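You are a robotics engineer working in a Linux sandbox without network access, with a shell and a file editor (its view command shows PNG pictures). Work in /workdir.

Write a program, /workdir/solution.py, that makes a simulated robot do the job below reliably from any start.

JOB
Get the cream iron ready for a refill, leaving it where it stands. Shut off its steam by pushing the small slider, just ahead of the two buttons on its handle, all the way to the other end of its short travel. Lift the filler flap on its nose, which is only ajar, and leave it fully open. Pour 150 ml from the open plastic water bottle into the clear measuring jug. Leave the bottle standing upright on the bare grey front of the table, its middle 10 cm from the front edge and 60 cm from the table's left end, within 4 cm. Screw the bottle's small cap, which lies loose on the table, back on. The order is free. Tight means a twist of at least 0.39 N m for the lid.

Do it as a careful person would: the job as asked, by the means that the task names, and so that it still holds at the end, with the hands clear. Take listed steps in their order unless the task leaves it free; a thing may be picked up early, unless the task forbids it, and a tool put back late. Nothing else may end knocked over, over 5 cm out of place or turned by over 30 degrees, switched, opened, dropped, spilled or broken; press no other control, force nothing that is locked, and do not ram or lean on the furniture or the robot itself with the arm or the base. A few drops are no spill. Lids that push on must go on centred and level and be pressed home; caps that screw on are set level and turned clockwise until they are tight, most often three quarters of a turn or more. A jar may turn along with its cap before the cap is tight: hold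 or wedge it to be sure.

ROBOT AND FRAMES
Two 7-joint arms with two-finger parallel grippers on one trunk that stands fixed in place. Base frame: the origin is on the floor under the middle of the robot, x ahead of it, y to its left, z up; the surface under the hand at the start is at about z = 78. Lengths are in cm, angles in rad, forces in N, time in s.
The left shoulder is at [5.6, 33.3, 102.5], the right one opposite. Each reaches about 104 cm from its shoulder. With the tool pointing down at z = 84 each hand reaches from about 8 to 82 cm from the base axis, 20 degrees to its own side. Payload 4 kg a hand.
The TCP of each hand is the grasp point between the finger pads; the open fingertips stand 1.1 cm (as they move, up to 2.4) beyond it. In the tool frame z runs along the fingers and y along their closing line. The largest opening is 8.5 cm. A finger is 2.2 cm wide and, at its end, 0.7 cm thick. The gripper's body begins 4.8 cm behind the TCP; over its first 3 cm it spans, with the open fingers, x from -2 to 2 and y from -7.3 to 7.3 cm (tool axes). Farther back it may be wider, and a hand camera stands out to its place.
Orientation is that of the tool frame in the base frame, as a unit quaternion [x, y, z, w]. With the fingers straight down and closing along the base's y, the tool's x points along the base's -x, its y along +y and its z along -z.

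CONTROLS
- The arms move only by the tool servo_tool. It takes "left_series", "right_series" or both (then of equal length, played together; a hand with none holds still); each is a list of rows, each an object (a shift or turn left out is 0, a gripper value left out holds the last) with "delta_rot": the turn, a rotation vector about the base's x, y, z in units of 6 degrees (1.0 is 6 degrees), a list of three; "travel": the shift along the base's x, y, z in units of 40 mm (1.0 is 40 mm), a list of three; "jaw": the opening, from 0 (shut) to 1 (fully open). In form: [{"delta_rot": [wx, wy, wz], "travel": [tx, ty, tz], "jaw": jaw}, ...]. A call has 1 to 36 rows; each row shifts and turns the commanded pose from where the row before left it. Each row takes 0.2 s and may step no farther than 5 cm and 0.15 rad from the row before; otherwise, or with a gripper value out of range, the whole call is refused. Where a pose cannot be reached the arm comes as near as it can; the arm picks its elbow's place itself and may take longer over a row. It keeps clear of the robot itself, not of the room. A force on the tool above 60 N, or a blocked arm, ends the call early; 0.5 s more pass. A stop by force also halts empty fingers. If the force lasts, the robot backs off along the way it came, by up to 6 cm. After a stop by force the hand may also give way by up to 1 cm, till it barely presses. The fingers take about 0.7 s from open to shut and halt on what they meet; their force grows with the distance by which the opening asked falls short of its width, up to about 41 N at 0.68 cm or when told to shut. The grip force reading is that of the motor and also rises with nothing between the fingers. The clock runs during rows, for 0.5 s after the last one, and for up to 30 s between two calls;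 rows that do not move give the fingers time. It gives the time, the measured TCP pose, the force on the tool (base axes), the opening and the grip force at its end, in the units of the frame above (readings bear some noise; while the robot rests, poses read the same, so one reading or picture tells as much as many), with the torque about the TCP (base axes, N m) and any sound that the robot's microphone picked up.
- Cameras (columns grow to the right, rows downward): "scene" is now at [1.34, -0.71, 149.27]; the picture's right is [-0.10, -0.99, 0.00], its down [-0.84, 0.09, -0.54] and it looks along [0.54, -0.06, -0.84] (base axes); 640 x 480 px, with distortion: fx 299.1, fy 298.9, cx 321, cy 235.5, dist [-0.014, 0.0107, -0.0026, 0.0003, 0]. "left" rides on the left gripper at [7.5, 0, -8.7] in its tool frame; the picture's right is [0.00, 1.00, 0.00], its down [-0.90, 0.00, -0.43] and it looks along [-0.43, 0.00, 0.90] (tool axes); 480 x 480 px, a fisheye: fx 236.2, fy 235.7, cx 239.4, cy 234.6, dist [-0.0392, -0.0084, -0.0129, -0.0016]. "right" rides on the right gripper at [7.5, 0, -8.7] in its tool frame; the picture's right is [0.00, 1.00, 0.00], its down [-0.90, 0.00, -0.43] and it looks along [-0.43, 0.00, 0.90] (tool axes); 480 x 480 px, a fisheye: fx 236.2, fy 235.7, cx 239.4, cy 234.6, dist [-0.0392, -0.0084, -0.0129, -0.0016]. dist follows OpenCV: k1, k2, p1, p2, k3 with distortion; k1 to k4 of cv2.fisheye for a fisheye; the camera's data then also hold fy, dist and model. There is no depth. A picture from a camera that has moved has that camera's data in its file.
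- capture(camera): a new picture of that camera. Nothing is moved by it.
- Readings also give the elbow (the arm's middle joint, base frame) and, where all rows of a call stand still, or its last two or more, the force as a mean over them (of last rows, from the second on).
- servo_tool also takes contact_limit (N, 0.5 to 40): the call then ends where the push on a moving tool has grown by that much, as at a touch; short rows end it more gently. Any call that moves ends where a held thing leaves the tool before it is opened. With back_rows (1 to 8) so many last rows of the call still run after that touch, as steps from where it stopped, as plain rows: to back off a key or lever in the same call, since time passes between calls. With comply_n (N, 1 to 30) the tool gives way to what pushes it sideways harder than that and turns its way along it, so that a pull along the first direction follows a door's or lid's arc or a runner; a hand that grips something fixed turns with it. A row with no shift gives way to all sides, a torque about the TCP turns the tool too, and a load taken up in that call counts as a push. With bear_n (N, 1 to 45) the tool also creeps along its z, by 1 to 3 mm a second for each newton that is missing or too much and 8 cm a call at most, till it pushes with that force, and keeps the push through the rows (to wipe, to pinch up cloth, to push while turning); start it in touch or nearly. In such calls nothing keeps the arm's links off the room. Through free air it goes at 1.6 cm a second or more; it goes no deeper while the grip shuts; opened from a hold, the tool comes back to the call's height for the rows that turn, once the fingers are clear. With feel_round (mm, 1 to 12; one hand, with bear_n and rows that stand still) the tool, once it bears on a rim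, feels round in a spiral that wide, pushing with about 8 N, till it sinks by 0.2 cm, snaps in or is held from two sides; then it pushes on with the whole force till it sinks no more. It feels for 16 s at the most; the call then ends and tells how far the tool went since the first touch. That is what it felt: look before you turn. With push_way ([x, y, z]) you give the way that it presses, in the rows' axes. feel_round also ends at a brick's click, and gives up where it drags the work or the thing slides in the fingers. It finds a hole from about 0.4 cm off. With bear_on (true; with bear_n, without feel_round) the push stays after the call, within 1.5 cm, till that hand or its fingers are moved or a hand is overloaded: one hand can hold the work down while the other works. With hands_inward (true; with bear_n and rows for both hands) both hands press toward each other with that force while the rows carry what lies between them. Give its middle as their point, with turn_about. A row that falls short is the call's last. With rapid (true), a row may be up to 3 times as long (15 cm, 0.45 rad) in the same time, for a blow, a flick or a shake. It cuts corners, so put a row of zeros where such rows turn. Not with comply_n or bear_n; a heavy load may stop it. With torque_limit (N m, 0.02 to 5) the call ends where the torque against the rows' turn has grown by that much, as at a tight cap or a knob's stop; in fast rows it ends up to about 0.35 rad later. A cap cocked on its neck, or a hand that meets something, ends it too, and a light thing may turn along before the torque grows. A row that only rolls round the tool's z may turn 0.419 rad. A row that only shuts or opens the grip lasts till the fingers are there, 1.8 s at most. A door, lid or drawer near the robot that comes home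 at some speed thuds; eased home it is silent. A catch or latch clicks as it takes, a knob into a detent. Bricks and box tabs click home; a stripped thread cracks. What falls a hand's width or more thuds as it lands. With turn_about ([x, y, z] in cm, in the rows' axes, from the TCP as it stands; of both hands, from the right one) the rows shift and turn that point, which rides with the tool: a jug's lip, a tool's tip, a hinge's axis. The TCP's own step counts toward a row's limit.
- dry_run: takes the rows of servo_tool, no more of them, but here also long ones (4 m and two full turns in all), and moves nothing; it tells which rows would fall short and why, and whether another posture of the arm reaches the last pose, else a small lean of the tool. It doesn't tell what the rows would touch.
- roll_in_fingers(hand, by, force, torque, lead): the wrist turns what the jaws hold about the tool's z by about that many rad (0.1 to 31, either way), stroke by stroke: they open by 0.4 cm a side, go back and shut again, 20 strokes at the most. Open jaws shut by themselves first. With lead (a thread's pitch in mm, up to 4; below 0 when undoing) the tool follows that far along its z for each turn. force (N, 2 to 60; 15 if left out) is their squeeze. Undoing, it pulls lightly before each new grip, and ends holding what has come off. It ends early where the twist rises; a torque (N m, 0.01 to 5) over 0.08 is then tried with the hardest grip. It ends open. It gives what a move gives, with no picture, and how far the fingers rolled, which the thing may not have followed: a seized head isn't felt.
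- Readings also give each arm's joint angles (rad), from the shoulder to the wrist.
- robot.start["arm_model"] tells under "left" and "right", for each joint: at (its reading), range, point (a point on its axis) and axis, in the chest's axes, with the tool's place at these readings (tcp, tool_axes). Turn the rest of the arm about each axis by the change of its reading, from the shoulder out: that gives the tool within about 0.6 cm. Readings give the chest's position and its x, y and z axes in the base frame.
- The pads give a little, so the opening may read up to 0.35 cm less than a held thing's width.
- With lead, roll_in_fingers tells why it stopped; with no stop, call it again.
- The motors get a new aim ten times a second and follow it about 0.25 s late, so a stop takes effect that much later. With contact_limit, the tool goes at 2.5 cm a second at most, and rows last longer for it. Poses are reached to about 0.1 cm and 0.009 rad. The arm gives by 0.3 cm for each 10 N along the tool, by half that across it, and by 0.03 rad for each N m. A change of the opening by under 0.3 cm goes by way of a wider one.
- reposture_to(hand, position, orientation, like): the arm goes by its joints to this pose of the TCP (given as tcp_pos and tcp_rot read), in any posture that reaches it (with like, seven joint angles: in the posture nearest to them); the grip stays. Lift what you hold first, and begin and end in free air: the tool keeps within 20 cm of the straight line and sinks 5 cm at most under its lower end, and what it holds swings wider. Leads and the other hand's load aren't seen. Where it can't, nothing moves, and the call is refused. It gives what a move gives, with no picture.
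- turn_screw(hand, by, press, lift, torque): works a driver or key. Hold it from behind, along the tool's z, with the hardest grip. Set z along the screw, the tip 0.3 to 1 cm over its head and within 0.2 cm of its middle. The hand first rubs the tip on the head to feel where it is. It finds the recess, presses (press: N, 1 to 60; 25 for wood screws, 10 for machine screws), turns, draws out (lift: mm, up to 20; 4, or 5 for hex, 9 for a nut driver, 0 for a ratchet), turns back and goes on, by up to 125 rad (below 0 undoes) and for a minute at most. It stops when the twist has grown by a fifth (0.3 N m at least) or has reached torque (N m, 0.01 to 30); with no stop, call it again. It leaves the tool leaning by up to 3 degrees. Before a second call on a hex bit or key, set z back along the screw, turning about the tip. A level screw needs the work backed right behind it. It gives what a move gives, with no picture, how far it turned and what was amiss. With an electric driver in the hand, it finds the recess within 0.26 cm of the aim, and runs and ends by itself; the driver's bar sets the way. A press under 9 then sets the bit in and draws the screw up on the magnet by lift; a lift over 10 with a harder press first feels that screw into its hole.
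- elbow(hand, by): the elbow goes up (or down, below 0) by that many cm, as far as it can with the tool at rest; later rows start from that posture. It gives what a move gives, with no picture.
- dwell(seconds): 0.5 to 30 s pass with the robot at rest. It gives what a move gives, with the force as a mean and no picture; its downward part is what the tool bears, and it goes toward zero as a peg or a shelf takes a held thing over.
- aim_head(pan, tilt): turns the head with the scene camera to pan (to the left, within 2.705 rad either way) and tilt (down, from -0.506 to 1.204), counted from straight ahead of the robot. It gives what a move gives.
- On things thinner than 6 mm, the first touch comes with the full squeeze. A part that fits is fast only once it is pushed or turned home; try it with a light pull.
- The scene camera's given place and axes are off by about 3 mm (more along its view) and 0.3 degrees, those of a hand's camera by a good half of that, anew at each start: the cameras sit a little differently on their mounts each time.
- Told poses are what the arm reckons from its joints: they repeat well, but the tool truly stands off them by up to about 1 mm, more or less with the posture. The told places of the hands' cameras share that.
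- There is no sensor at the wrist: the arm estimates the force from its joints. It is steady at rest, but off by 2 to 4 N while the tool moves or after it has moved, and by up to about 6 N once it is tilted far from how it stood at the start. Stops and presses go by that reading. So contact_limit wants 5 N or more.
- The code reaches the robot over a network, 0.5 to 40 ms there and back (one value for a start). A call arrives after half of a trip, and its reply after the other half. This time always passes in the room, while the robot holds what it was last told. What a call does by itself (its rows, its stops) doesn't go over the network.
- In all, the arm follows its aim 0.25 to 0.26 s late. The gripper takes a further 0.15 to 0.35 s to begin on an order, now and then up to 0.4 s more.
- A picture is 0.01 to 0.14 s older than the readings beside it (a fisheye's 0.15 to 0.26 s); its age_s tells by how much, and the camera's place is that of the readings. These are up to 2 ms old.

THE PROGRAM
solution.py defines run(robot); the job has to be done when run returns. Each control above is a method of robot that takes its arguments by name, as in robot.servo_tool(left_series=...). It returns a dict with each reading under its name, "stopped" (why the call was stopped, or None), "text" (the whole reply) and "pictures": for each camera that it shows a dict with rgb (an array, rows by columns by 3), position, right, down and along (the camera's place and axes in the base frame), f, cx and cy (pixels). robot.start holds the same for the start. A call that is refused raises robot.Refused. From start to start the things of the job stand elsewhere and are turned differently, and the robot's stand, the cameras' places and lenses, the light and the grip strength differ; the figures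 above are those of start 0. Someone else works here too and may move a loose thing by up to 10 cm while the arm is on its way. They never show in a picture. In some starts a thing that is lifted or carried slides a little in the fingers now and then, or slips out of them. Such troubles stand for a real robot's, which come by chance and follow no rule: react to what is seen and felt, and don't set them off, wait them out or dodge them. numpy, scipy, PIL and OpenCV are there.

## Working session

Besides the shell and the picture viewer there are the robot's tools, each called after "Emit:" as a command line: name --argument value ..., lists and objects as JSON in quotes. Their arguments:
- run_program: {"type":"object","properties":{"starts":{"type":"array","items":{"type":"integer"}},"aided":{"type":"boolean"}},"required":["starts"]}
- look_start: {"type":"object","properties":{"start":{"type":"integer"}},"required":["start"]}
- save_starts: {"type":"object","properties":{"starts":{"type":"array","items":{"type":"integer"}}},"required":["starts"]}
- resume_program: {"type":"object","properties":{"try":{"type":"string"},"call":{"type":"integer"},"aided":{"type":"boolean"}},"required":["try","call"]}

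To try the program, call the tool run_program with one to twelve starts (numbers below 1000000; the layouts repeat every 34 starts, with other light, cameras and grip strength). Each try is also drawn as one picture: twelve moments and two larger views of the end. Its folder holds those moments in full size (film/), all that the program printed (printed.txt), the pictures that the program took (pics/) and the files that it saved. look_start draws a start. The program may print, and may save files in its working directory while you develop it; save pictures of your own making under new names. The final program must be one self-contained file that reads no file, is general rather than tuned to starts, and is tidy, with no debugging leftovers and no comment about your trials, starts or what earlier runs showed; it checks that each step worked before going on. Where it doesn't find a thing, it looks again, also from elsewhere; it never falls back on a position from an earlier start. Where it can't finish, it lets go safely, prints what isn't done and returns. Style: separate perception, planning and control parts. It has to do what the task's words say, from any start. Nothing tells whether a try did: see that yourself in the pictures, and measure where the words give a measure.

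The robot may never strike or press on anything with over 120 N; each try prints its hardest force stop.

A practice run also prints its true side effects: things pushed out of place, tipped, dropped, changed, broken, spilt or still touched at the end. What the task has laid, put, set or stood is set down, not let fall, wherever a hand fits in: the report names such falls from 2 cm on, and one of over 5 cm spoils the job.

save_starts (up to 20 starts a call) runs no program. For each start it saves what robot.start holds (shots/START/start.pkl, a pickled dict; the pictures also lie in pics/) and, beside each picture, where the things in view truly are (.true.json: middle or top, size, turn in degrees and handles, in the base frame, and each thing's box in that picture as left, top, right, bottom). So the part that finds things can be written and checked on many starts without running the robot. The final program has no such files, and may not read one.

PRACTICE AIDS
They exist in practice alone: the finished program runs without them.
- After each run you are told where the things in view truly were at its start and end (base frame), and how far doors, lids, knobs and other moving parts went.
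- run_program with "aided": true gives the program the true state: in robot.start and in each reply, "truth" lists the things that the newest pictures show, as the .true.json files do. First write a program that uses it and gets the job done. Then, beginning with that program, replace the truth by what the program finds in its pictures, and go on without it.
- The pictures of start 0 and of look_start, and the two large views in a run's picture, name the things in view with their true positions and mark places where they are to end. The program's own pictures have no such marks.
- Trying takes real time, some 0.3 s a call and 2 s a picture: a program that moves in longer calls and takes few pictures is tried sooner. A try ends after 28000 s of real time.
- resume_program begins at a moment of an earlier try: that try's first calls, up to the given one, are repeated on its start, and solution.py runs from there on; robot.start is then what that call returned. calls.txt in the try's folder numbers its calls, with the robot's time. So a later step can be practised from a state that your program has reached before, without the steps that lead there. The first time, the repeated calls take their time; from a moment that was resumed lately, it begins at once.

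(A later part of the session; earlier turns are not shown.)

```bash
cd /workdir && OMP_NUM_THREADS=1 python3 tmp/endview.py 029; cmp solution.py tmp/solution_v027.py && echo same; grep -n "#" solution.py | grep -v -E "^\S+# (=|-){5}" | cut -c1-150
```

```text
same
22:# What the job asks for.
27:# The things' measures. Heights count from a thing's foot.
31:                          (18.5, 1.2), (19.0, 1.08), (21.3, 1.08)])    # height and radius
32:RING_RADIUS, RING_HEIGHT, RING_WIDTH = 1.57, 19.95, 0.39    # the yellow ring on the bottle's neck
33:GRIP_HEIGHT, HOLD_HEIGHT = 10.5, 11.5    # where the bottle is gripped to carry it, and to steady it
34:MOST_SLIDE = 1.2                         # a bottle that slides farther in the fingers is gripped anew
35:SQUEEZE = 0.935                          # the share of its width that the gripped bottle keeps
37:THREAD_PITCH = 2.7                       # in mm
38:JUG_BASE, JUG_RIM = (4.9, 0.5), (6.0, 14.5)  # radius and height
50:# Geometry helpers (all of them take stacks of values as well as single ones)
112:# Perception: outlines of known things are fitted to the pictures
325:# The holes in the links of the fully open fingers, in the tool frame.
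342:    corner: np.ndarray    # front left corner of the top
343:    heading: float        # from the front edge toward the back
428:    if ring[2] > RING_HEIGHT - MOST_SLIDE:    # lower down, the palm hides the label
466:        share = 0.25 * (norm(flat(view.pos - feet)) > 10)    # from straight above it shows no sides
537:# The iron's axes: x toward the nose, from the middle of the slider as it stands with the steam on.
543:FLAP_AJAR, FLAP_OPEN = deg(-27), deg(56)    # the flap's slope
640:# Planning: arm model, obstacles, and a search over families of routes
704:# Weights of shoulder, elbow and wrist, and a radius.
707:# Tool frame: x, y, z and a radius. The last two are the palm and the hand camera.
743:    near: tuple = ()          # things that the hand and its load are meant to come close to
745:    load: np.ndarray = None   # spheres in the tool frame
746:    gone: tuple = ()          # things that have left their place by then
753:    parts: list       # the legs of each stage
754:    postures: list    # at the end of each leg
764:    parent: np.ndarray    # which plan for one stage less each continues
925:# Planning: the scene, the water, and the routes of the job
928:HOVER = TABLE_TOP + 32.0     # level tools begin and end their routes at this height
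930:CAMERA_PLACE, CAMERA_AXIS = vec(7.5, 0, -8.7), unit(vec(-0.43, 0, 0.9))    # in the tool frame
931:CARRY = 2.5                  # the open bottle travels this far above the table
932:EDGE_GAP, CAP_GAP = 4.5, 7   # and keeps its middle this far from the front edge and from the cap
933:HOP = 2.5                    # dragged no farther than this, it does not lean enough to fall over
936:POUR_SLACK = 5.0             # ml that may be missing
937:CAP_DROP = 2.45              # from the TCP down to the held cap's lower edge
938:CAP_TURN = 2.1               # the first turn of the cap, made by the wrist
939:CAP_PRESS = 8.0              # N with which the cap is set on
996:    foot: np.ndarray     # in the tool frame
997:    frame: np.ndarray    # the tool's frame when the bottle is upright and the fingers point along x
1042:    RATE = 0.53     # per s
1043:    HOLD = 3.7      # s that a go's tilt is meant to be held
1044:    LIP = 24.0      # ml that stay behind the lip, above its level
1045:    DOUBT = 40.0    # ml more that may run, if the bottle can turn in the fingers as it tilts
1048:        self.bias = self.LIP - self.DOUBT * abs(np.cos(way))    # what the bottle keeps beyond its reckoning
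1225:# The way of the finger's upper edge under the flap, as distance and slope from the hinge.
1247:# Control: moves, grips and pictures
1468:# The job
1515:    # ------------------------------------------------------------------------------ looking
1584:    # ------------------------------------------------------------------------------- bottle
1720:    # -------------------------------------------------------------------------------- water
1810:    # ---------------------------------------------------------------------------------- cap
1937:    # --------------------------------------------------------------------------------- iron
```

View /workdir/tmp/endview.png

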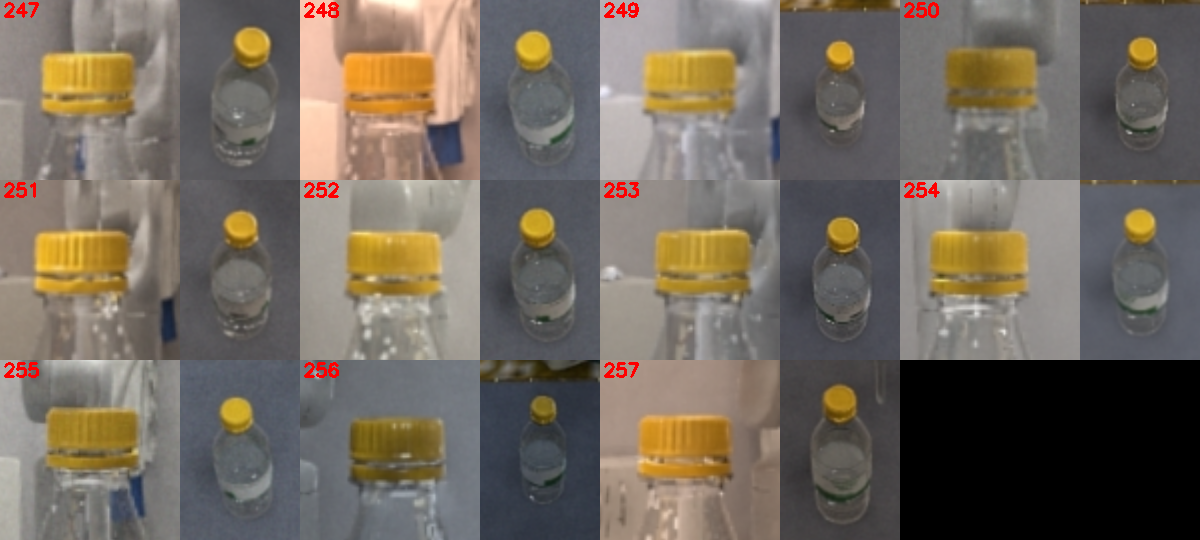

